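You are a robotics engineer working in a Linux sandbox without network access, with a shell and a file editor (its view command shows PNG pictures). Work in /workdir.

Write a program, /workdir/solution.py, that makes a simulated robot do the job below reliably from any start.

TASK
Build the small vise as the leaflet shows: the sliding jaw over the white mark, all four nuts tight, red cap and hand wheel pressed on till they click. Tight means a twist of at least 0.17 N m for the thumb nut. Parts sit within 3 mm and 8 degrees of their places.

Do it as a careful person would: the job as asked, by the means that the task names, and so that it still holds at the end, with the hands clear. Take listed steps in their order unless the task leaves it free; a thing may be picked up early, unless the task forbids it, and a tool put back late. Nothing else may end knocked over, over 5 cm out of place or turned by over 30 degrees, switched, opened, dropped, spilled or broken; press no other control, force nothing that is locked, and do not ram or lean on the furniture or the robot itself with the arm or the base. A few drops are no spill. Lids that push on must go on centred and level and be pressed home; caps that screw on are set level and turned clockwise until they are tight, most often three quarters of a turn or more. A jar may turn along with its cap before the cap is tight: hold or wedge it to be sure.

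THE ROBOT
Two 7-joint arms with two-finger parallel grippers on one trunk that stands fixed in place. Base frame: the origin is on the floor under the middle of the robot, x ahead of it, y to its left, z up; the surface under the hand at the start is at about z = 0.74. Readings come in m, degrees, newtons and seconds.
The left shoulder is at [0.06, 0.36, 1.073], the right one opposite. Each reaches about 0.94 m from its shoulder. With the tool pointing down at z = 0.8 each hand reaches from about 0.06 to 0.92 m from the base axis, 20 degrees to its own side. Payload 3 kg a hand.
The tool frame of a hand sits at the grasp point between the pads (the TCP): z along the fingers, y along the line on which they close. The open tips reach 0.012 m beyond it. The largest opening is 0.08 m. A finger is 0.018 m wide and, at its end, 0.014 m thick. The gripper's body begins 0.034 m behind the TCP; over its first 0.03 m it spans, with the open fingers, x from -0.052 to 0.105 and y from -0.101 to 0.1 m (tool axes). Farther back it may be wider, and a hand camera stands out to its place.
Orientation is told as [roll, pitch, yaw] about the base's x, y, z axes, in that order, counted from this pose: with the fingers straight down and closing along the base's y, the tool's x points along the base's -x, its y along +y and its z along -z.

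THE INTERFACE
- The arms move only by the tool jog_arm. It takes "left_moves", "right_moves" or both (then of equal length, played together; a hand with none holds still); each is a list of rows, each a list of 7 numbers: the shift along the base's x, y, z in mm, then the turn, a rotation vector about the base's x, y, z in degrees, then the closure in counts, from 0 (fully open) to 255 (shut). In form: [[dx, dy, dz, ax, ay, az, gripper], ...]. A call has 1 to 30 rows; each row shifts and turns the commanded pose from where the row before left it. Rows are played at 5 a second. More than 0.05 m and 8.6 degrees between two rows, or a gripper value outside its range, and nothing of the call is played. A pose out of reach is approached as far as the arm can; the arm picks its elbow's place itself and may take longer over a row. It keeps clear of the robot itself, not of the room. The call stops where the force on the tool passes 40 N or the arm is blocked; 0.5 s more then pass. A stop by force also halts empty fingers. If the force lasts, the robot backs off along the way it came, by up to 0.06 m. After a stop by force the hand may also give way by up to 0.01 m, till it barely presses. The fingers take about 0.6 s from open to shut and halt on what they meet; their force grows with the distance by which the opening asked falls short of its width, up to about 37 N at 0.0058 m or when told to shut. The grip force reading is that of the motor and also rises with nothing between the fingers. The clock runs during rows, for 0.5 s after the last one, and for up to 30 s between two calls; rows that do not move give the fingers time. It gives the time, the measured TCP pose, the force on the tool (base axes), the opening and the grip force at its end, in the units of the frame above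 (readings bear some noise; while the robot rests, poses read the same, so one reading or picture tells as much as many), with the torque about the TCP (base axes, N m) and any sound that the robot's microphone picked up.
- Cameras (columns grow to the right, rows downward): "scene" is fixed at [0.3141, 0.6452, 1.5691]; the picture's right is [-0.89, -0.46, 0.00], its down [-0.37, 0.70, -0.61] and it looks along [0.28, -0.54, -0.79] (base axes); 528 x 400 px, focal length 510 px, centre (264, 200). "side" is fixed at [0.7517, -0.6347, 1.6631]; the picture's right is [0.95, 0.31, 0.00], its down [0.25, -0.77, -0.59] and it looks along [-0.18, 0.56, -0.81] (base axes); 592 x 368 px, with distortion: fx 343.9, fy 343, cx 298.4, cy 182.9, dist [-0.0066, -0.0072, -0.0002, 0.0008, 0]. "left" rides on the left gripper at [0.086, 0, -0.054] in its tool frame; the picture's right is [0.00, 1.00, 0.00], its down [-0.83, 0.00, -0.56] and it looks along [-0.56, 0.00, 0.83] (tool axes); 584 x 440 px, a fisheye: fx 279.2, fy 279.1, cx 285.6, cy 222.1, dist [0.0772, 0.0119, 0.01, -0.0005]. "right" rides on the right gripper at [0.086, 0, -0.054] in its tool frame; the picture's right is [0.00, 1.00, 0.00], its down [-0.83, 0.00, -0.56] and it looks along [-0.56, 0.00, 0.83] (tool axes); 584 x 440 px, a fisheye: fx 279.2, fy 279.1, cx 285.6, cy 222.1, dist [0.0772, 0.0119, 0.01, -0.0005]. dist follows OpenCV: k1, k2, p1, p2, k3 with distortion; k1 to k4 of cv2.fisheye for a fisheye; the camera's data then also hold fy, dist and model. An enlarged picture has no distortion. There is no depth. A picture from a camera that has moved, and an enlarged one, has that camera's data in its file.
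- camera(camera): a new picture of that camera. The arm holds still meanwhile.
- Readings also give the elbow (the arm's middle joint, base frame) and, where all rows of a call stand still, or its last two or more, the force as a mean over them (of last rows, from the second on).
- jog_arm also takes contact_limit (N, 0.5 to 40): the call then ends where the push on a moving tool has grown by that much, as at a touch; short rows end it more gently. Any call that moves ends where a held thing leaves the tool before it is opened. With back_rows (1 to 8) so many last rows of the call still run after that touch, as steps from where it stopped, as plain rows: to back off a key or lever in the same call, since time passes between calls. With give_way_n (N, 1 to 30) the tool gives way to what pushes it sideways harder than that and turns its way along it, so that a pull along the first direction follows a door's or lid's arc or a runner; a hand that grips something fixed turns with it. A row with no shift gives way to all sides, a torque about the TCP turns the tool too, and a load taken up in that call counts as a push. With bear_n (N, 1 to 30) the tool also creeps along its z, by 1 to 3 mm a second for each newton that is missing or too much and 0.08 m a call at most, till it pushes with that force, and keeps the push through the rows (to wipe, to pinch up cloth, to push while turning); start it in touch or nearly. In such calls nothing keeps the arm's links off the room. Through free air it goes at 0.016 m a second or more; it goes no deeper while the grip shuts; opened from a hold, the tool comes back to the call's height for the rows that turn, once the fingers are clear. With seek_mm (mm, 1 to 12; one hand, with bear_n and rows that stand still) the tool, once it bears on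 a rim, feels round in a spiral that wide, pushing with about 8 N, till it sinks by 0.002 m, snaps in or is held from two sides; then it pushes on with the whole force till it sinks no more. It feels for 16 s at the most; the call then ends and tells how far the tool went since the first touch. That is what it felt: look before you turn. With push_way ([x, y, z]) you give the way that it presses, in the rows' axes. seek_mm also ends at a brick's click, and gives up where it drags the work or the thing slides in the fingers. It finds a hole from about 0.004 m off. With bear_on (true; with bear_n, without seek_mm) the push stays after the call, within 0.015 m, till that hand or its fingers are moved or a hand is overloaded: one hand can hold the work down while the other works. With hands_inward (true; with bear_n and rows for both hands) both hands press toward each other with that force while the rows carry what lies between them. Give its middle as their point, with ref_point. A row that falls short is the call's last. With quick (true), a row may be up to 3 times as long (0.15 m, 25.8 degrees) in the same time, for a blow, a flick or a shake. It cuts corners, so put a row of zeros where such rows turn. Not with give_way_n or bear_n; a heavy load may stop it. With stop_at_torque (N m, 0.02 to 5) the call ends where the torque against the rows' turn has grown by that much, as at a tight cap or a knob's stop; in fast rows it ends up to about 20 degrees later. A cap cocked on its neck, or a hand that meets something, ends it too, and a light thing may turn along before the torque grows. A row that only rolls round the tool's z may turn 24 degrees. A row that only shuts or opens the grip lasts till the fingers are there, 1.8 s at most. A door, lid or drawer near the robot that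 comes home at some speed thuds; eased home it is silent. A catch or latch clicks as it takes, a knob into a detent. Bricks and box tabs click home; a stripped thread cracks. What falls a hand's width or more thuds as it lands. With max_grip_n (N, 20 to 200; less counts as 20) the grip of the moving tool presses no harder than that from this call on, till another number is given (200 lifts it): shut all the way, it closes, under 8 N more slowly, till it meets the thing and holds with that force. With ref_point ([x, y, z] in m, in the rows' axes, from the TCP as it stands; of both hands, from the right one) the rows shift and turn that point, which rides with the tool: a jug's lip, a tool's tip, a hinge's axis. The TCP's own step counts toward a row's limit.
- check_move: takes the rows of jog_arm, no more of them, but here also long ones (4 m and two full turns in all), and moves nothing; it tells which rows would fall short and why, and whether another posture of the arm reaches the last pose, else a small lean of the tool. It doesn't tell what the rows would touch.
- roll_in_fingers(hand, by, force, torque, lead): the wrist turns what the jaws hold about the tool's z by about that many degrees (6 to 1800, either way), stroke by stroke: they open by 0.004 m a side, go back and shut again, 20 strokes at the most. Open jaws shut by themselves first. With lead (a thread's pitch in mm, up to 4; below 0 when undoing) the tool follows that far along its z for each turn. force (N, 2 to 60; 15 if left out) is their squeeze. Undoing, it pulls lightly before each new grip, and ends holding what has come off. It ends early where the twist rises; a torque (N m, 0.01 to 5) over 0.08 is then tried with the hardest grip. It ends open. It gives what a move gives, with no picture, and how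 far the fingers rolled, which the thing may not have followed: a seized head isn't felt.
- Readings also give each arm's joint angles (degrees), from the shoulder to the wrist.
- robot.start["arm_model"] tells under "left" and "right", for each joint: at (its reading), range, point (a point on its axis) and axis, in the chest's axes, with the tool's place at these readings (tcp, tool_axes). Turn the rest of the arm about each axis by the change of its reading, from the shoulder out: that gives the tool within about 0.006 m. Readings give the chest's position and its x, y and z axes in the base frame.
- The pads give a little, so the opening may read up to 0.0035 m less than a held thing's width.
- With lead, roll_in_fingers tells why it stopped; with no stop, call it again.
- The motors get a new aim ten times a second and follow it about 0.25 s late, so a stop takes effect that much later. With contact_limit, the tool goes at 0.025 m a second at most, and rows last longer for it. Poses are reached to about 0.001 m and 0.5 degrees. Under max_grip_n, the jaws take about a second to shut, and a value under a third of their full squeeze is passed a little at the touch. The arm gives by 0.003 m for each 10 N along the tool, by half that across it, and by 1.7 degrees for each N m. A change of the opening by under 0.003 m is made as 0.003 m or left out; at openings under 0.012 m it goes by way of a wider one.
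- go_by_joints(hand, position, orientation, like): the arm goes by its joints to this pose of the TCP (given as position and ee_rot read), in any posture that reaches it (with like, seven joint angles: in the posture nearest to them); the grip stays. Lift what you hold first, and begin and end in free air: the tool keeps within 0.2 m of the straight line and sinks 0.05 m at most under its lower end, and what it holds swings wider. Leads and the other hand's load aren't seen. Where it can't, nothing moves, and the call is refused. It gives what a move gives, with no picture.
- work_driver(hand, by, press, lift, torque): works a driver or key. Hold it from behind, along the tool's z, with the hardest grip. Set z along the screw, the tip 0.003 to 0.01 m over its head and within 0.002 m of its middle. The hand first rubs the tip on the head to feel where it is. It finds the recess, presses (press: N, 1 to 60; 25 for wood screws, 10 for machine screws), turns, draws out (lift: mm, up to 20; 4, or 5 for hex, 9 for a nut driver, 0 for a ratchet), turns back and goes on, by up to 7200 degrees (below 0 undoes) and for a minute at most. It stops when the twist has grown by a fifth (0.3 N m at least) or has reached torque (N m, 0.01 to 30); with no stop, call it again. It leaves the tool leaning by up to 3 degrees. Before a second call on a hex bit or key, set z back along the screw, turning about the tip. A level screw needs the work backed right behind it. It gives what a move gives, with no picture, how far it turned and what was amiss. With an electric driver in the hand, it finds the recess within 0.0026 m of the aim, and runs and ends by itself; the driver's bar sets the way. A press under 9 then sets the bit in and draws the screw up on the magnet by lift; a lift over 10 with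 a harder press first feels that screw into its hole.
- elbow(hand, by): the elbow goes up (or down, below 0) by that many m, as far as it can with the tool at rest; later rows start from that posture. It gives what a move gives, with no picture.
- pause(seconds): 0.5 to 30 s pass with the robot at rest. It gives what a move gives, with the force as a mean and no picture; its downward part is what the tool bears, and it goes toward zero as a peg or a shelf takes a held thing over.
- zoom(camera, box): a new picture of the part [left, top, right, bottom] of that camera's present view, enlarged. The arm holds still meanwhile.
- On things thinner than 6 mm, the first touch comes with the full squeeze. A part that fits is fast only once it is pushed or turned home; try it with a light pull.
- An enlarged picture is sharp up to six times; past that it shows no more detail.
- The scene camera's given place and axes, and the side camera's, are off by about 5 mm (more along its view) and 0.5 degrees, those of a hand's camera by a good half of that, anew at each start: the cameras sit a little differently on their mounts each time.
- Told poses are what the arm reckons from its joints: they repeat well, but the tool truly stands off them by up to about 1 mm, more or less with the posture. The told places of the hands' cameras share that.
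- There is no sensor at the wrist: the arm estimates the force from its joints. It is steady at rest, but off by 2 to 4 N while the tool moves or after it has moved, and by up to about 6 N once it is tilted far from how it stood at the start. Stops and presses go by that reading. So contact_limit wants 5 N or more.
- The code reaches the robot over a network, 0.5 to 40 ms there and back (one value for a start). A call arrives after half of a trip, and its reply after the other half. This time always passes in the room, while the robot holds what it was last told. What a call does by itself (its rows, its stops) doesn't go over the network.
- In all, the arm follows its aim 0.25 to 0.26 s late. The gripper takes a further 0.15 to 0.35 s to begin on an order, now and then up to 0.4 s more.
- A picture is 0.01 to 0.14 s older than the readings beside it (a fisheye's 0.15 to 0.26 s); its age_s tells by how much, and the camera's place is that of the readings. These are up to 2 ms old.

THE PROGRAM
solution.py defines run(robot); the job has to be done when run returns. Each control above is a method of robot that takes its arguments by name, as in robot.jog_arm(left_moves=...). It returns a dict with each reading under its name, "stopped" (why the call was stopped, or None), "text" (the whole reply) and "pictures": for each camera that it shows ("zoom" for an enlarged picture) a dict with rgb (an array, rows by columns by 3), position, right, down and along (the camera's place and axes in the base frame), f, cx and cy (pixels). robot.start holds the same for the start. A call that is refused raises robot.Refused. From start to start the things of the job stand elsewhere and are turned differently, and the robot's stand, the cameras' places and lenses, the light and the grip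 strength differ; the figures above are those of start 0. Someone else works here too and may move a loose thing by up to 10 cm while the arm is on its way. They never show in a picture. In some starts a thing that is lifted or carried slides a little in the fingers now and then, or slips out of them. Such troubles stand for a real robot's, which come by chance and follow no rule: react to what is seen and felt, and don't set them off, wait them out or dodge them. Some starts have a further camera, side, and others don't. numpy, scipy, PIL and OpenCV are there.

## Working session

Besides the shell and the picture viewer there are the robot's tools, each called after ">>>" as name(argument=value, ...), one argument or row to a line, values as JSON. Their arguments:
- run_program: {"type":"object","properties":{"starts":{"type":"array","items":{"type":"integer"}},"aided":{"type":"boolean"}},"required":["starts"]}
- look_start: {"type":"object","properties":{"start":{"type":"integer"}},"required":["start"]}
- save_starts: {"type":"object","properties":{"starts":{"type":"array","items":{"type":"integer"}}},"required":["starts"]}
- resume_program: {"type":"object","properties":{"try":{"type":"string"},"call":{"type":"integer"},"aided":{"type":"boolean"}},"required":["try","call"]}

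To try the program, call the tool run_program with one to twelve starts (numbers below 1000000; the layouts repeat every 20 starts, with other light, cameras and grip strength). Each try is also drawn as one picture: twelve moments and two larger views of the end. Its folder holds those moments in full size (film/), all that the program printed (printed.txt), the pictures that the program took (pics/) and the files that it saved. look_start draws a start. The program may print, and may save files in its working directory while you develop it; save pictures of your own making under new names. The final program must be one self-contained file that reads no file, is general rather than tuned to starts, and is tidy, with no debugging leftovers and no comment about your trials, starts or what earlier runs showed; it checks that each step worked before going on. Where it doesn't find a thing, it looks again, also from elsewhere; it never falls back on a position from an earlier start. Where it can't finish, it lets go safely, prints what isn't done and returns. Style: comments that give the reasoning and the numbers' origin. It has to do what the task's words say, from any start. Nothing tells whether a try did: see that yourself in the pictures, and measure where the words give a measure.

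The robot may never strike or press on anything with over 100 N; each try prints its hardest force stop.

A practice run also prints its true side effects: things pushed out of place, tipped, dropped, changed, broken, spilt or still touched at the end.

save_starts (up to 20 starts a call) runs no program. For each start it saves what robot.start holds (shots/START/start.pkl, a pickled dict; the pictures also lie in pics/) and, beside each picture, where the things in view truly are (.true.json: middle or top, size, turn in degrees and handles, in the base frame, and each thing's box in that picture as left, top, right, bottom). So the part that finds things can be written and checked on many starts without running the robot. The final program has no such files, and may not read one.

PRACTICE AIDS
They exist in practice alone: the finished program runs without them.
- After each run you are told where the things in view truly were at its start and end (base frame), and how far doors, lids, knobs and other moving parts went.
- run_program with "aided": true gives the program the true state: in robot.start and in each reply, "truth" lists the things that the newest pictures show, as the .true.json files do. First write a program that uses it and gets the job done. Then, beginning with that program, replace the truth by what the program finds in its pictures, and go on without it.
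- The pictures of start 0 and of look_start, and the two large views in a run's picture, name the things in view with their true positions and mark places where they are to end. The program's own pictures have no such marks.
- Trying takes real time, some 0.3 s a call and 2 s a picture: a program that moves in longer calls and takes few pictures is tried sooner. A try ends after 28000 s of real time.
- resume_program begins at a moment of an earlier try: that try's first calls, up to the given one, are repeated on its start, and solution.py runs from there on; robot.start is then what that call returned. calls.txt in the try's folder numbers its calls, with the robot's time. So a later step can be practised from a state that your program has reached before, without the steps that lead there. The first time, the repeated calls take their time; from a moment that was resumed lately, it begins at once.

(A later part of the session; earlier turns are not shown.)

>>> run_program(
  starts=[0,1,2,3,4,5,6,7,8,9],
  aided=true,
)

```text
start 0: the program ran to its end; ended at 35 s after 58 calls; force stops 0; side effects: none; picture: runs/016_start0/film.png
truly, at the start (base frame, m): blue vise bed middle [0.665, -0.023, 0.779], turned 142.0 degrees; vise spindle middle [0.683, 0.205, 0.77], turned 176.0 degrees; bronze saddle middle [0.743, 0.272, 0.779], turned 113.0 degrees; fixed jaw middle [0.485, 0.32, 0.771], turned 12.0 degrees; sliding jaw middle [0.473, 0.223, 0.771], turned 179.0 degrees; spindle keep middle [0.493, 0.108, 0.763], turned -178.0 degrees; copper jaw face middle [0.56, 0.183, 0.768], turned 100.0 degrees; copper jaw face middle [0.588, 0.114, 0.768], turned -61.0 degrees; thumb nut middle [0.563, -0.269, 0.763], turned 17.0 degrees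; thumb nut middle [0.64, -0.439, 0.752], turned 9.0 degrees; thumb nut middle [0.489, -0.283, 0.763], turned 95.0 degrees; thumb nut middle [0.552, -0.317, 0.763], turned 67.0 degrees; retaining cap middle [0.554, -0.383, 0.763], turned 175.0 degrees; hand wheel middle [0.632, -0.379, 0.774], turned -71.0 degrees; fittings board middle [0.548, -0.346, 0.748], turned -84.0 degrees; jaw board middle [0.583, 0.211, 0.754], turned -93.0 degrees
truly, at the end (base frame, m): blue vise bed middle [0.665, -0.023, 0.779], turned 142.0 degrees; vise spindle middle [0.683, 0.205, 0.77], turned 176.0 degrees; bronze saddle middle [0.743, 0.272, 0.779], turned 113.0 degrees; fixed jaw middle [0.485, 0.32, 0.771], turned 12.0 degrees; sliding jaw middle [0.473, 0.223, 0.771], turned 179.0 degrees; spindle keep middle [0.493, 0.108, 0.763], turned -178.0 degrees; copper jaw face middle [0.56, 0.183, 0.768], turned 100.0 degrees; copper jaw face middle [0.588, 0.114, 0.768], turned -61.0 degrees; thumb nut middle [0.563, -0.269, 0.763], turned 17.0 degrees; thumb nut middle [0.64, -0.439, 0.752], turned 9.0 degrees; thumb nut middle [0.489, -0.283, 0.763], turned 95.0 degrees; thumb nut middle [0.552, -0.317, 0.763], turned 67.0 degrees; retaining cap middle [0.554, -0.383, 0.763], turned 175.0 degrees; hand wheel middle [0.632, -0.379, 0.774], turned -71.0 degrees; blue work t-shirt middle [0.623, -0.603, 0.793], its own corners (two of the hem, then the upper outer ends) [[0.542, -0.585, 0.742], [0.565, -0.584, 0.741], [0.546, -0.64, 0.763], [0.539, -0.615, 0.741]], the middle of its top edge [0.651, -0.612, 0.841], 10% lying open; yellow polishing cloth middle [0.63, 0.437, 0.759], its own corners [[0.765, 0.42, 0.741], [0.641, 0.396, 0.741], [0.52, 0.511, 0.741], [0.603, 0.381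, 0.742]], 21% lying open

start 1: the program ran to its end; ended at 33 s after 58 calls; force stops 0; side effects: none; picture: runs/016_start1/film.png
truly, at the start (base frame, m): blue vise bed middle [0.561, 0.015, 0.779], turned -139.0 degrees; vise spindle middle [0.62, 0.311, 0.77], turned 179.0 degrees; bronze saddle middle [0.525, 0.317, 0.789], turned 180.0 degrees; fixed jaw middle [0.46, 0.425, 0.771], turned -176.0 degrees; sliding jaw middle [0.45, 0.307, 0.771], turned -91.0 degrees; spindle keep middle [0.449, 0.229, 0.763], turned -91.0 degrees; copper jaw face middle [0.546, 0.371, 0.768], turned 103.0 degrees; copper jaw face middle [0.688, 0.303, 0.752], turned 124.0 degrees; thumb nut middle [0.399, -0.144, 0.747], turned 54.0 degrees; thumb nut middle [0.606, -0.312, 0.763], turned -101.0 degrees; thumb nut middle [0.616, -0.132, 0.75], turned -152.0 degrees; thumb nut middle [0.567, -0.136, 0.75], turned -158.0 degrees; retaining cap middle [0.658, -0.176, 0.763], turned -132.0 degrees; hand wheel middle [0.618, -0.272, 0.774], turned -73.0 degrees; jaw board middle [0.52, 0.313, 0.754], turned -91.0 degrees; yellow polishing cloth middle [0.579, 0.537, 0.759], its own corners [[0.715, 0.52, 0.741], [0.591, 0.496, 0.741], [0.47, 0.611, 0.741], [0.553, 0.481, 0.742]], 21% lying open
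truly, at the end (base frame, m): blue vise bed middle [0.561, 0.015, 0.779], turned -139.0 degrees; vise spindle middle [0.62, 0.311, 0.77], turned 179.0 degrees; bronze saddle middle [0.525, 0.317, 0.789], turned 180.0 degrees; fixed jaw middle [0.46, 0.425, 0.771], turned -176.0 degrees; sliding jaw middle [0.45, 0.307, 0.771], turned -91.0 degrees; spindle keep middle [0.449, 0.229, 0.763], turned -91.0 degrees; copper jaw face middle [0.546, 0.371, 0.768], turned 103.0 degrees; copper jaw face middle [0.688, 0.303, 0.752], turned 124.0 degrees; thumb nut middle [0.399, -0.144, 0.747], turned 54.0 degrees; thumb nut middle [0.606, -0.312, 0.763], turned -101.0 degrees; thumb nut middle [0.616, -0.132, 0.75], turned -152.0 degrees; thumb nut middle [0.567, -0.136, 0.75], turned -158.0 degrees; retaining cap middle [0.658, -0.176, 0.763], turned -132.0 degrees; hand wheel middle [0.618, -0.272, 0.774], turned -73.0 degrees; blue work t-shirt middle [0.573, -0.503, 0.793], its own corners (two of the hem, then the upper outer ends) [[0.492, -0.486, 0.742], [0.515, -0.484, 0.741], [0.496, -0.54, 0.763], [0.489, -0.515, 0.741]], the middle of its top edge [0.601, -0.512, 0.841], 10% lying open; yellow polishing cloth middle [0.579, 0.537, 0.759], its own corners [[0.715, 0.52, 0.741], [0.591, 0.496, 0.741], [0.47, 0.611, 0.741], [0.553, 0.481, 0.742]], 21% lying open

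start 2: the program ran to its end; ended at 28 s after 58 calls; force stops 0; side effects: none; picture: runs/016_start2/film.png
truly, at the start (base frame, m): blue vise bed middle [0.648, -0.028, 0.779], turned -10.0 degrees; vise spindle middle [0.707, 0.228, 0.77], turned 170.0 degrees; bronze saddle middle [0.619, 0.242, 0.789], turned -174.0 degrees; fixed jaw middle [0.503, 0.349, 0.771], turned 36.0 degrees; sliding jaw middle [0.538, 0.249, 0.771], turned -99.0 degrees; spindle keep middle [0.482, 0.189, 0.763], turned -90.0 degrees; copper jaw face middle [0.658, 0.335, 0.768], turned 59.0 degrees; copper jaw face middle [0.596, 0.36, 0.768], turned 126.0 degrees; thumb nut middle [0.656, -0.179, 0.752], turned -46.0 degrees; thumb nut middle [0.445, -0.214, 0.75], turned 58.0 degrees; thumb nut middle [0.567, -0.322, 0.763], turned 77.0 degrees; thumb nut middle [0.591, -0.278, 0.763], turned 81.0 degrees; retaining cap middle [0.716, -0.196, 0.747], turned 178.0 degrees; hand wheel middle [0.668, -0.314, 0.774], turned -68.0 degrees; jaw board middle [0.608, 0.245, 0.754], turned -99.0 degrees; fittings board middle [0.585, -0.279, 0.748], turned -86.0 degrees
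truly, at the end (base frame, m): blue vise bed middle [0.648, -0.028, 0.779], turned -10.0 degrees; vise spindle middle [0.707, 0.228, 0.77], turned 170.0 degrees; bronze saddle middle [0.619, 0.242, 0.789], turned -174.0 degrees; fixed jaw middle [0.503, 0.349, 0.771], turned 36.0 degrees; sliding jaw middle [0.538, 0.249, 0.771], turned -99.0 degrees; spindle keep middle [0.482, 0.189, 0.763], turned -90.0 degrees; copper jaw face middle [0.658, 0.335, 0.768], turned 59.0 degrees; copper jaw face middle [0.596, 0.36, 0.768], turned 126.0 degrees; thumb nut middle [0.656, -0.179, 0.752], turned -46.0 degrees; thumb nut middle [0.445, -0.214, 0.75], turned 58.0 degrees; thumb nut middle [0.567, -0.322, 0.763], turned 77.0 degrees; thumb nut middle [0.591, -0.278, 0.763], turned 81.0 degrees; retaining cap middle [0.716, -0.196, 0.747], turned 178.0 degrees; hand wheel middle [0.668, -0.314, 0.774], turned -68.0 degrees; blue work t-shirt middle [0.623, -0.553, 0.793], its own corners (two of the hem, then the upper outer ends) [[0.541, -0.536, 0.742], [0.565, -0.534, 0.741], [0.546, -0.59, 0.763], [0.538, -0.565, 0.741]], the middle of its top edge [0.651, -0.562, 0.841], 10% lying open; yellow polishing cloth middle [0.63, 0.487, 0.759], its own corners [[0.765, 0.47, 0.741], [0.641, 0.446, 0.741], [0.52, 0.561, 0.741], [0.603, 0.431, 0.742]], 21% lying open

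start 3: the program ran to its end; ended at 33 s after 58 calls; force stops 0; side effects: none; picture: runs/016_start3/film.png
truly, at the start (base frame, m): blue vise bed middle [0.694, -0.097, 0.779], turned -137.0 degrees; vise spindle middle [0.73, 0.215, 0.77], turned 179.0 degrees; bronze saddle middle [0.676, 0.147, 0.789], turned 176.0 degrees; fixed jaw middle [0.52, 0.325, 0.771], turned -75.0 degrees; sliding jaw middle [0.526, 0.205, 0.771], turned 144.0 degrees; spindle keep middle [0.56, 0.13, 0.763], turned -90.0 degrees; copper jaw face middle [0.784, 0.205, 0.752], turned 111.0 degrees; copper jaw face middle [0.656, 0.286, 0.768], turned -154.0 degrees; thumb nut middle [0.756, -0.301, 0.763], turned -112.0 degrees; thumb nut middle [0.618, -0.378, 0.763], turned -66.0 degrees; thumb nut middle [0.527, -0.356, 0.763], turned -172.0 degrees; thumb nut middle [0.673, -0.237, 0.747], turned -108.0 degrees; retaining cap middle [0.686, -0.425, 0.763], turned 46.0 degrees; hand wheel middle [0.721, -0.389, 0.774], turned -88.0 degrees; fittings board middle [0.649, -0.334, 0.748], turned -100.0 degrees; jaw board middle [0.63, 0.215, 0.754], turned -90.0 degrees
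truly, at the end (base frame, m): blue vise bed middle [0.694, -0.097, 0.779], turned -137.0 degrees; vise spindle middle [0.73, 0.215, 0.77], turned 179.0 degrees; bronze saddle middle [0.676, 0.147, 0.789], turned 176.0 degrees; fixed jaw middle [0.52, 0.325, 0.771], turned -75.0 degrees; sliding jaw middle [0.526, 0.205, 0.771], turned 144.0 degrees; spindle keep middle [0.56, 0.13, 0.763], turned -90.0 degrees; copper jaw face middle [0.784, 0.205, 0.752], turned 111.0 degrees; copper jaw face middle [0.656, 0.286, 0.768], turned -154.0 degrees; thumb nut middle [0.756, -0.301, 0.763], turned -112.0 degrees; thumb nut middle [0.618, -0.378, 0.763], turned -66.0 degrees; thumb nut middle [0.527, -0.356, 0.763], turned -172.0 degrees; thumb nut middle [0.673, -0.237, 0.747], turned -108.0 degrees; retaining cap middle [0.686, -0.425, 0.763], turned 46.0 degrees; hand wheel middle [0.721, -0.389, 0.774], turned -88.0 degrees; blue work t-shirt middle [0.673, -0.603, 0.793], its own corners (two of the hem, then the upper outer ends) [[0.591, -0.586, 0.742], [0.615, -0.584, 0.741], [0.596, -0.64, 0.763], [0.588, -0.615, 0.741]], the middle of its top edge [0.701, -0.612, 0.841], 10% lying open; yellow polishing cloth middle [0.68, 0.437, 0.759], its own corners [[0.815, 0.42, 0.741], [0.691, 0.396, 0.741], [0.57, 0.511, 0.741], [0.653, 0.381, 0.742]], 21% lying open

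start 4: the program ran to its end; ended at 31 s after 58 calls; force stops 0; side effects: none; picture: runs/016_start4/film.png
truly, at the start (base frame, m): blue vise bed middle [0.472, -0.03, 0.779], turned -81.0 degrees; vise spindle middle [0.569, 0.275, 0.77], turned -176.0 degrees; bronze saddle middle [0.48, 0.298, 0.789], turned -90.0 degrees; fixed jaw middle [0.421, 0.361, 0.771], turned 81.0 degrees; sliding jaw middle [0.388, 0.265, 0.771], turned -175.0 degrees; spindle keep middle [0.405, 0.179, 0.763], turned -86.0 degrees; copper jaw face middle [0.509, 0.371, 0.768], turned 44.0 degrees; copper jaw face middle [0.489, 0.242, 0.768], turned 77.0 degrees; thumb nut middle [0.613, -0.208, 0.75], turned -28.0 degrees; thumb nut middle [0.335, -0.322, 0.752], turned -81.0 degrees; thumb nut middle [0.489, -0.236, 0.763], turned -162.0 degrees; thumb nut middle [0.412, -0.321, 0.763], turned 117.0 degrees; retaining cap middle [0.578, -0.258, 0.763], turned 180.0 degrees; hand wheel middle [0.555, -0.33, 0.774], turned -76.0 degrees; jaw board middle [0.469, 0.268, 0.754], turned -86.0 degrees; yellow polishing cloth middle [0.53, 0.487, 0.759], its own corners [[0.665, 0.47, 0.741], [0.541, 0.446, 0.741], [0.42, 0.561, 0.741], [0.503, 0.431, 0.742]], 21% lying open
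truly, at the end (base frame, m): blue vise bed middle [0.472, -0.03, 0.779], turned -81.0 degrees; vise spindle middle [0.569, 0.275, 0.77], turned -176.0 degrees; bronze saddle middle [0.48, 0.298, 0.789], turned -90.0 degrees; fixed jaw middle [0.421, 0.361, 0.771], turned 81.0 degrees; sliding jaw middle [0.388, 0.265, 0.771], turned -175.0 degrees; spindle keep middle [0.405, 0.179, 0.763], turned -86.0 degrees; copper jaw face middle [0.509, 0.371, 0.768], turned 44.0 degrees; copper jaw face middle [0.489, 0.242, 0.768], turned 77.0 degrees; thumb nut middle [0.613, -0.208, 0.75], turned -28.0 degrees; thumb nut middle [0.335, -0.322, 0.752], turned -81.0 degrees; thumb nut middle [0.489, -0.236, 0.763], turned -162.0 degrees; thumb nut middle [0.412, -0.321, 0.763], turned 117.0 degrees; retaining cap middle [0.578, -0.258, 0.763], turned 180.0 degrees; hand wheel middle [0.555, -0.33, 0.774], turned -76.0 degrees; blue work t-shirt middle [0.523, -0.553, 0.793], its own corners (two of the hem, then the upper outer ends) [[0.441, -0.536, 0.742], [0.465, -0.534, 0.741], [0.446, -0.59, 0.763], [0.438, -0.565, 0.741]], the middle of its top edge [0.551, -0.562, 0.841], 10% lying open; yellow polishing cloth middle [0.53, 0.487, 0.759], its own corners [[0.665, 0.47, 0.741], [0.541, 0.446, 0.741], [0.42, 0.561, 0.741], [0.503, 0.431, 0.742]], 21% lying open

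start 5: the program ran to its end; ended at 33 s after 58 calls; force stops 0; side effects: none; picture: runs/016_start5/film.png
truly, at the start (base frame, m): blue vise bed middle [0.456, 0.065, 0.779], turned 25.0 degrees; vise spindle middle [0.507, 0.324, 0.77], turned -176.0 degrees; bronze saddle middle [0.438, 0.263, 0.789], turned 140.0 degrees; fixed jaw middle [0.366, 0.4, 0.771], turned 75.0 degrees; sliding jaw middle [0.338, 0.303, 0.771], turned -85.0 degrees; spindle keep middle [0.354, 0.201, 0.763], turned -120.0 degrees; copper jaw face middle [0.437, 0.339, 0.768], turned 93.0 degrees; copper jaw face middle [0.583, 0.373, 0.752], turned -15.0 degrees; thumb nut middle [0.453, -0.106, 0.747], turned 166.0 degrees; thumb nut middle [0.293, -0.304, 0.747], turned 139.0 degrees; thumb nut middle [0.449, -0.259, 0.763], turned 104.0 degrees; thumb nut middle [0.349, -0.243, 0.763], turned 21.0 degrees; retaining cap middle [0.506, -0.327, 0.747], turned -122.0 degrees; hand wheel middle [0.537, -0.27, 0.774], turned -74.0 degrees; jaw board middle [0.407, 0.316, 0.754], turned -85.0 degrees; vise leaflet middle [0.786, -0.087, 0.873], turned -80.0 degrees
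truly, at the end (base frame, m): blue vise bed middle [0.456, 0.065, 0.779], turned 25.0 degrees; vise spindle middle [0.507, 0.324, 0.77], turned -176.0 degrees; bronze saddle middle [0.438, 0.263, 0.789], turned 140.0 degrees; fixed jaw middle [0.366, 0.4, 0.771], turned 75.0 degrees; sliding jaw middle [0.338, 0.303, 0.771], turned -85.0 degrees; spindle keep middle [0.354, 0.201, 0.763], turned -120.0 degrees; copper jaw face middle [0.437, 0.339, 0.768], turned 93.0 degrees; copper jaw face middle [0.583, 0.373, 0.752], turned -15.0 degrees; thumb nut middle [0.453, -0.106, 0.747], turned 166.0 degrees; thumb nut middle [0.293, -0.304, 0.747], turned 139.0 degrees; thumb nut middle [0.449, -0.259, 0.763], turned 104.0 degrees; thumb nut middle [0.349, -0.243, 0.763], turned 21.0 degrees; retaining cap middle [0.506, -0.327, 0.747], turned -122.0 degrees; hand wheel middle [0.537, -0.27, 0.774], turned -74.0 degrees; blue work t-shirt middle [0.473, -0.503, 0.793], its own corners (two of the hem, then the upper outer ends) [[0.392, -0.486, 0.742], [0.415, -0.484, 0.741], [0.396, -0.54, 0.763], [0.389, -0.515, 0.741]], the middle of its top edge [0.501, -0.512, 0.841], 10% lying open; yellow polishing cloth middle [0.479, 0.537, 0.759], its own corners [[0.615, 0.52, 0.741], [0.491, 0.496, 0.741], [0.37, 0.611, 0.741], [0.453, 0.481, 0.742]], 21% lying open

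start 6: the program ran to its end; ended at 35 s after 58 calls; force stops 0; side effects: none; picture: runs/016_start6/film.png
truly, at the start (base frame, m): blue vise bed middle [0.547, -0.201, 0.779], turned -165.0 degrees; vise spindle middle [0.575, 0.116, 0.77], turned 177.0 degrees; bronze saddle middle [0.632, 0.126, 0.778], turned 75.0 degrees; fixed jaw middle [0.409, 0.205, 0.771], turned -93.0 degrees; sliding jaw middle [0.405, 0.118, 0.771], turned -93.0 degrees; spindle keep middle [0.342, 0.017, 0.761], turned -27.0 degrees; copper jaw face middle [0.513, 0.23, 0.768], turned -62.0 degrees; copper jaw face middle [0.501, 0.184, 0.768], turned -95.0 degrees; thumb nut middle [0.604, -0.335, 0.749], turned 57.0 degrees; thumb nut middle [0.487, -0.305, 0.747], turned 118.0 degrees; thumb nut middle [0.393, -0.465, 0.763], turned 0.0 degrees; thumb nut middle [0.351, -0.394, 0.747], turned -175.0 degrees; retaining cap middle [0.479, -0.404, 0.763], turned 115.0 degrees; hand wheel middle [0.568, -0.472, 0.774], turned -74.0 degrees; fittings board middle [0.49, -0.429, 0.748], turned -92.0 degrees; jaw board middle [0.475, 0.121, 0.754], turned -93.0 degrees
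truly, at the end (base frame, m): blue vise bed middle [0.547, -0.201, 0.779], turned -165.0 degrees; vise spindle middle [0.575, 0.116, 0.77], turned 177.0 degrees; bronze saddle middle [0.632, 0.126, 0.778], turned 75.0 degrees; fixed jaw middle [0.409, 0.205, 0.771], turned -93.0 degrees; sliding jaw middle [0.405, 0.118, 0.771], turned -93.0 degrees; spindle keep middle [0.342, 0.017, 0.761], turned -27.0 degrees; copper jaw face middle [0.513, 0.23, 0.768], turned -62.0 degrees; copper jaw face middle [0.501, 0.184, 0.768], turned -95.0 degrees; thumb nut middle [0.604, -0.335, 0.749], turned 57.0 degrees; thumb nut middle [0.487, -0.305, 0.747], turned 118.0 degrees; thumb nut middle [0.393, -0.465, 0.763], turned 0.0 degrees; thumb nut middle [0.351, -0.394, 0.747], turned -175.0 degrees; retaining cap middle [0.479, -0.404, 0.763], turned 115.0 degrees; hand wheel middle [0.568, -0.472, 0.774], turned -74.0 degrees; blue work t-shirt middle [0.523, -0.703, 0.793], its own corners (two of the hem, then the upper outer ends) [[0.442, -0.686, 0.742], [0.465, -0.684, 0.741], [0.446, -0.74, 0.763], [0.439, -0.715, 0.741]], the middle of its top edge [0.551, -0.712, 0.841], 10% lying open; fittings board middle [0.49, -0.429, 0.748], turned -92.0 degrees

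start 7: the program ran to its end; ended at 33 s after 58 calls; force stops 0; side effects: none; picture: runs/016_start7/film.png
truly, at the start (base frame, m): blue vise bed middle [0.623, -0.134, 0.779], turned 74.0 degrees; vise spindle middle [0.681, 0.122, 0.77], turned -177.0 degrees; bronze saddle middle [0.631, 0.085, 0.789], turned 131.0 degrees; fixed jaw middle [0.439, 0.206, 0.768], turned -140.0 degrees; sliding jaw middle [0.512, 0.104, 0.771], turned -86.0 degrees; spindle keep middle [0.552, 0.024, 0.763], turned -86.0 degrees; copper jaw face middle [0.584, 0.22, 0.768], turned -144.0 degrees; copper jaw face middle [0.605, 0.127, 0.768], turned 94.0 degrees; thumb nut middle [0.701, -0.374, 0.763], turned -167.0 degrees; thumb nut middle [0.417, -0.454, 0.747], turned 37.0 degrees; thumb nut middle [0.546, -0.349, 0.763], turned 14.0 degrees; thumb nut middle [0.692, -0.531, 0.75], turned -164.0 degrees; retaining cap middle [0.516, -0.41, 0.763], turned 171.0 degrees; hand wheel middle [0.66, -0.471, 0.774], turned -76.0 degrees; jaw board middle [0.581, 0.116, 0.754], turned -86.0 degrees; yellow polishing cloth middle [0.63, 0.337, 0.759], its own corners [[0.765, 0.32, 0.741], [0.641, 0.296, 0.741], [0.52, 0.411, 0.741], [0.603, 0.281, 0.742]], 21% lying open
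truly, at the end (base frame, m): blue vise bed middle [0.623, -0.134, 0.779], turned 74.0 degrees; vise spindle middle [0.681, 0.122, 0.77], turned -177.0 degrees; bronze saddle middle [0.631, 0.085, 0.789], turned 131.0 degrees; fixed jaw middle [0.439, 0.206, 0.768], turned -140.0 degrees; sliding jaw middle [0.512, 0.104, 0.771], turned -86.0 degrees; spindle keep middle [0.552, 0.024, 0.763], turned -86.0 degrees; copper jaw face middle [0.584, 0.22, 0.768], turned -144.0 degrees; copper jaw face middle [0.605, 0.127, 0.768], turned 94.0 degrees; thumb nut middle [0.701, -0.374, 0.763], turned -167.0 degrees; thumb nut middle [0.417, -0.454, 0.747], turned 37.0 degrees; thumb nut middle [0.546, -0.349, 0.763], turned 14.0 degrees; thumb nut middle [0.692, -0.531, 0.75], turned -164.0 degrees; retaining cap middle [0.516, -0.41, 0.763], turned 171.0 degrees; hand wheel middle [0.66, -0.471, 0.774], turned -76.0 degrees; fittings board middle [0.58, -0.43, 0.748], turned -90.0 degrees; blue work t-shirt middle [0.623, -0.703, 0.793], its own corners (two of the hem, then the upper outer ends) [[0.542, -0.685, 0.742], [0.565, -0.684, 0.741], [0.546, -0.74, 0.763], [0.539, -0.715, 0.741]], the middle of its top edge [0.651, -0.712, 0.841], 10% lying open

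start 8: the program ran to its end; ended at 30 s after 58 calls; force stops 0; side effects: none; picture: runs/016_start8/film.png
truly, at the start (base frame, m): blue vise bed middle [0.537, -0.119, 0.779], turned 6.0 degrees; vise spindle middle [0.577, 0.106, 0.77], turned 177.0 degrees; bronze saddle middle [0.519, 0.03, 0.789], turned -22.0 degrees; fixed jaw middle [0.334, 0.22, 0.764], turned -26.0 degrees; sliding jaw middle [0.409, 0.088, 0.771], turned 98.0 degrees; spindle keep middle [0.635, 0.065, 0.747], turned -26.0 degrees; copper jaw face middle [0.482, 0.209, 0.768], turned 0.0 degrees; copper jaw face middle [0.33, 0.023, 0.746], turned 130.0 degrees; thumb nut middle [0.442, -0.48, 0.763], turned 145.0 degrees; thumb nut middle [0.357, -0.492, 0.747], turned 116.0 degrees; thumb nut middle [0.369, -0.39, 0.75], turned -158.0 degrees; thumb nut middle [0.479, -0.559, 0.747], turned -22.0 degrees; retaining cap middle [0.542, -0.405, 0.763], turned -141.0 degrees; hand wheel middle [0.577, -0.487, 0.774], turned -81.0 degrees; jaw board middle [0.477, 0.111, 0.754], turned -93.0 degrees; fittings board middle [0.502, -0.437, 0.748], turned -97.0 degrees
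truly, at the end (base frame, m): blue vise bed middle [0.537, -0.119, 0.779], turned 6.0 degrees; vise spindle middle [0.577, 0.106, 0.77], turned 177.0 degrees; bronze saddle middle [0.519, 0.03, 0.789], turned -22.0 degrees; fixed jaw middle [0.334, 0.22, 0.764], turned -26.0 degrees; sliding jaw middle [0.409, 0.088, 0.771], turned 98.0 degrees; spindle keep middle [0.635, 0.065, 0.747], turned -26.0 degrees; copper jaw face middle [0.482, 0.209, 0.768], turned 0.0 degrees; copper jaw face middle [0.33, 0.023, 0.746], turned 130.0 degrees; thumb nut middle [0.442, -0.48, 0.763], turned 145.0 degrees; thumb nut middle [0.357, -0.492, 0.747], turned 116.0 degrees; thumb nut middle [0.369, -0.39, 0.75], turned -158.0 degrees; thumb nut middle [0.479, -0.559, 0.747], turned -22.0 degrees; retaining cap middle [0.542, -0.405, 0.763], turned -141.0 degrees; hand wheel middle [0.577, -0.487, 0.774], turned -81.0 degrees; fittings board middle [0.502, -0.437, 0.748], turned -97.0 degrees; blue work t-shirt middle [0.523, -0.703, 0.793], its own corners (two of the hem, then the upper outer ends) [[0.442, -0.686, 0.742], [0.465, -0.684, 0.741], [0.446, -0.74, 0.763], [0.439, -0.715, 0.741]], the middle of its top edge [0.551, -0.712, 0.841], 10% lying open

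start 9: the program ran to its end; ended at 34 s after 58 calls; force stops 0; side effects: none; picture: runs/016_start9/film.png
truly, at the start (base frame, m): blue vise bed middle [0.58, -0.145, 0.779], turned -139.0 degrees; vise spindle middle [0.628, 0.162, 0.77], turned -179.0 degrees; bronze saddle middle [0.562, 0.121, 0.789], turned -130.0 degrees; fixed jaw middle [0.387, 0.265, 0.768], turned 45.0 degrees; sliding jaw middle [0.42, 0.153, 0.771], turned -115.0 degrees; spindle keep middle [0.412, 0.062, 0.763], turned -74.0 degrees; copper jaw face middle [0.551, 0.231, 0.768], turned -88.0 degrees; copper jaw face middle [0.678, 0.157, 0.746], turned 2.0 degrees; thumb nut middle [0.653, -0.315, 0.763], turned 85.0 degrees; thumb nut middle [0.543, -0.477, 0.75], turned 166.0 degrees; thumb nut middle [0.535, -0.43, 0.763], turned -20.0 degrees; thumb nut middle [0.61, -0.509, 0.747], turned -97.0 degrees; retaining cap middle [0.569, -0.315, 0.763], turned 40.0 degrees; hand wheel middle [0.612, -0.428, 0.774], turned -81.0 degrees; fittings board middle [0.537, -0.378, 0.748], turned -97.0 degrees; jaw board middle [0.528, 0.159, 0.754], turned -88.0 degrees
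truly, at the end (base frame, m): blue vise bed middle [0.58, -0.145, 0.779], turned -139.0 degrees; vise spindle middle [0.628, 0.162, 0.77], turned -179.0 degrees; bronze saddle middle [0.562, 0.121, 0.789], turned -130.0 degrees; fixed jaw middle [0.387, 0.265, 0.768], turned 45.0 degrees; sliding jaw middle [0.42, 0.153, 0.771], turned -115.0 degrees; spindle keep middle [0.412, 0.062, 0.763], turned -74.0 degrees; copper jaw face middle [0.551, 0.231, 0.768], turned -88.0 degrees; copper jaw face middle [0.678, 0.157, 0.746], turned 2.0 degrees; thumb nut middle [0.653, -0.315, 0.763], turned 85.0 degrees; thumb nut middle [0.543, -0.477, 0.75], turned 166.0 degrees; thumb nut middle [0.535, -0.43, 0.763], turned -20.0 degrees; thumb nut middle [0.61, -0.509, 0.747], turned -97.0 degrees; retaining cap middle [0.569, -0.315, 0.763], turned 40.0 degrees; hand wheel middle [0.612, -0.428, 0.774], turned -81.0 degrees; blue work t-shirt middle [0.573, -0.653, 0.793], its own corners (two of the hem, then the upper outer ends) [[0.492, -0.636, 0.742], [0.515, -0.634, 0.741], [0.496, -0.69, 0.763], [0.489, -0.665, 0.741]], the middle of its top edge [0.601, -0.662, 0.841], 10% lying open; fittings board middle [0.537, -0.378, 0.748], turned -97.0 degrees
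```

```bash
cd /workdir; for s in 0 1 2 3 4 5 6 7 8 9; do tail -1 runs/016_start$s/log.txt; grep -h "cal\|#" runs/016_start$s/log.txt; done; du -sh runs/016_start0
```

```text
real 68.38210606575012 34.7 1798817429.986264
cal 0.8147969679199477 [ 2.45 -0.61 -2.69] r[-0.08 -0.13 -0.11]
cal 0.8756711275827818 [-0.36 -0.43 -5.18] r[-0.18  0.04  0.14]
real 62.11314010620117 33.4 1798817420.778509
cal 0.8533081075242562 [ 2.35 -2.19 -0.13] r[ 0.26 -0.07  0.16]
cal 0.9088193726929836 [ 2.72 -3.5  -0.99] r[ 0.09 -0.02  0.1 ]
real 50.94184994697571 28.5 1798817427.0773385
cal 0.8648914344596144 [ 3.28 -0.71 -0.9 ] r[ 0.09  0.07 -0.05]
cal 0.8812186262153702 [-1.33 -0.21 -1.33] r[ 0.29 -0.07 -0.18]
real 51.006328105926514 33.4 1798817440.8751993
cal 0.8875127365486198 [ 0.07  2.24 -1.22] r[-0.35 -0.02 -0.04]
cal 0.8744038561816792 [ 0.29  0.19 -6.24] r[-0.13  0.16  0.29]
real 54.345481872558594 30.6 1798817445.2251222
cal 0.4199427590697743 [  8.25 -10.81  -4.97] r[ 0.03 -0.01  0.09]
cal 0.8814729722463344 [-3.76  0.38  0.67] r[0.02 0.14 0.08]
real 58.151800870895386 32.8 1798817432.1923583
cal 0.8992293113434737 [-1.07  2.44 -5.28] r[-0.15  0.02  0.1 ]
cal 0.8607253264618961 [ 1.07  1.7  -0.76] r[-0.03 -0.13  0.15]
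real 55.84763240814209 34.9 1798817432.721733
cal 0.8215251868693352 [ 0.76 -1.91 -2.3 ] r[ 0.15 -0.07 -0.18]
cal 0.8602673396877433 [-0.47 -2.04 -7.38] r[-0.22  0.1   0.11]
real 52.53299307823181 32.6 1798817412.0839396
cal 0.8439173558567638 [ 0.1  -0.77 -1.24] r[-0.13  0.2   0.11]
cal 0.48342219106983436 [-5.63  4.85 -2.75] r[0.09 0.18 0.39]
real 48.7657675743103 30.2 1798817424.519079
cal 0.8525006044696845 [ 0.57 -0.06 -1.21] r[-0.15 -0.2  -0.3 ]
cal 0.9019330560982645 [-3.53  0.98  2.24] r[ 0.13  0.12 -0.  ]
real 67.40268969535828 33.9 1798817427.282842
cal 0.8686749926488463 [ 1.42  0.72 -0.55] r[-0.33 -0.04 -0.05]
cal 0.8689990231312283 [-1.57 -1.02 -5.09] r[-0.37  0.03 -0.01]
62M	runs/016_start0
```

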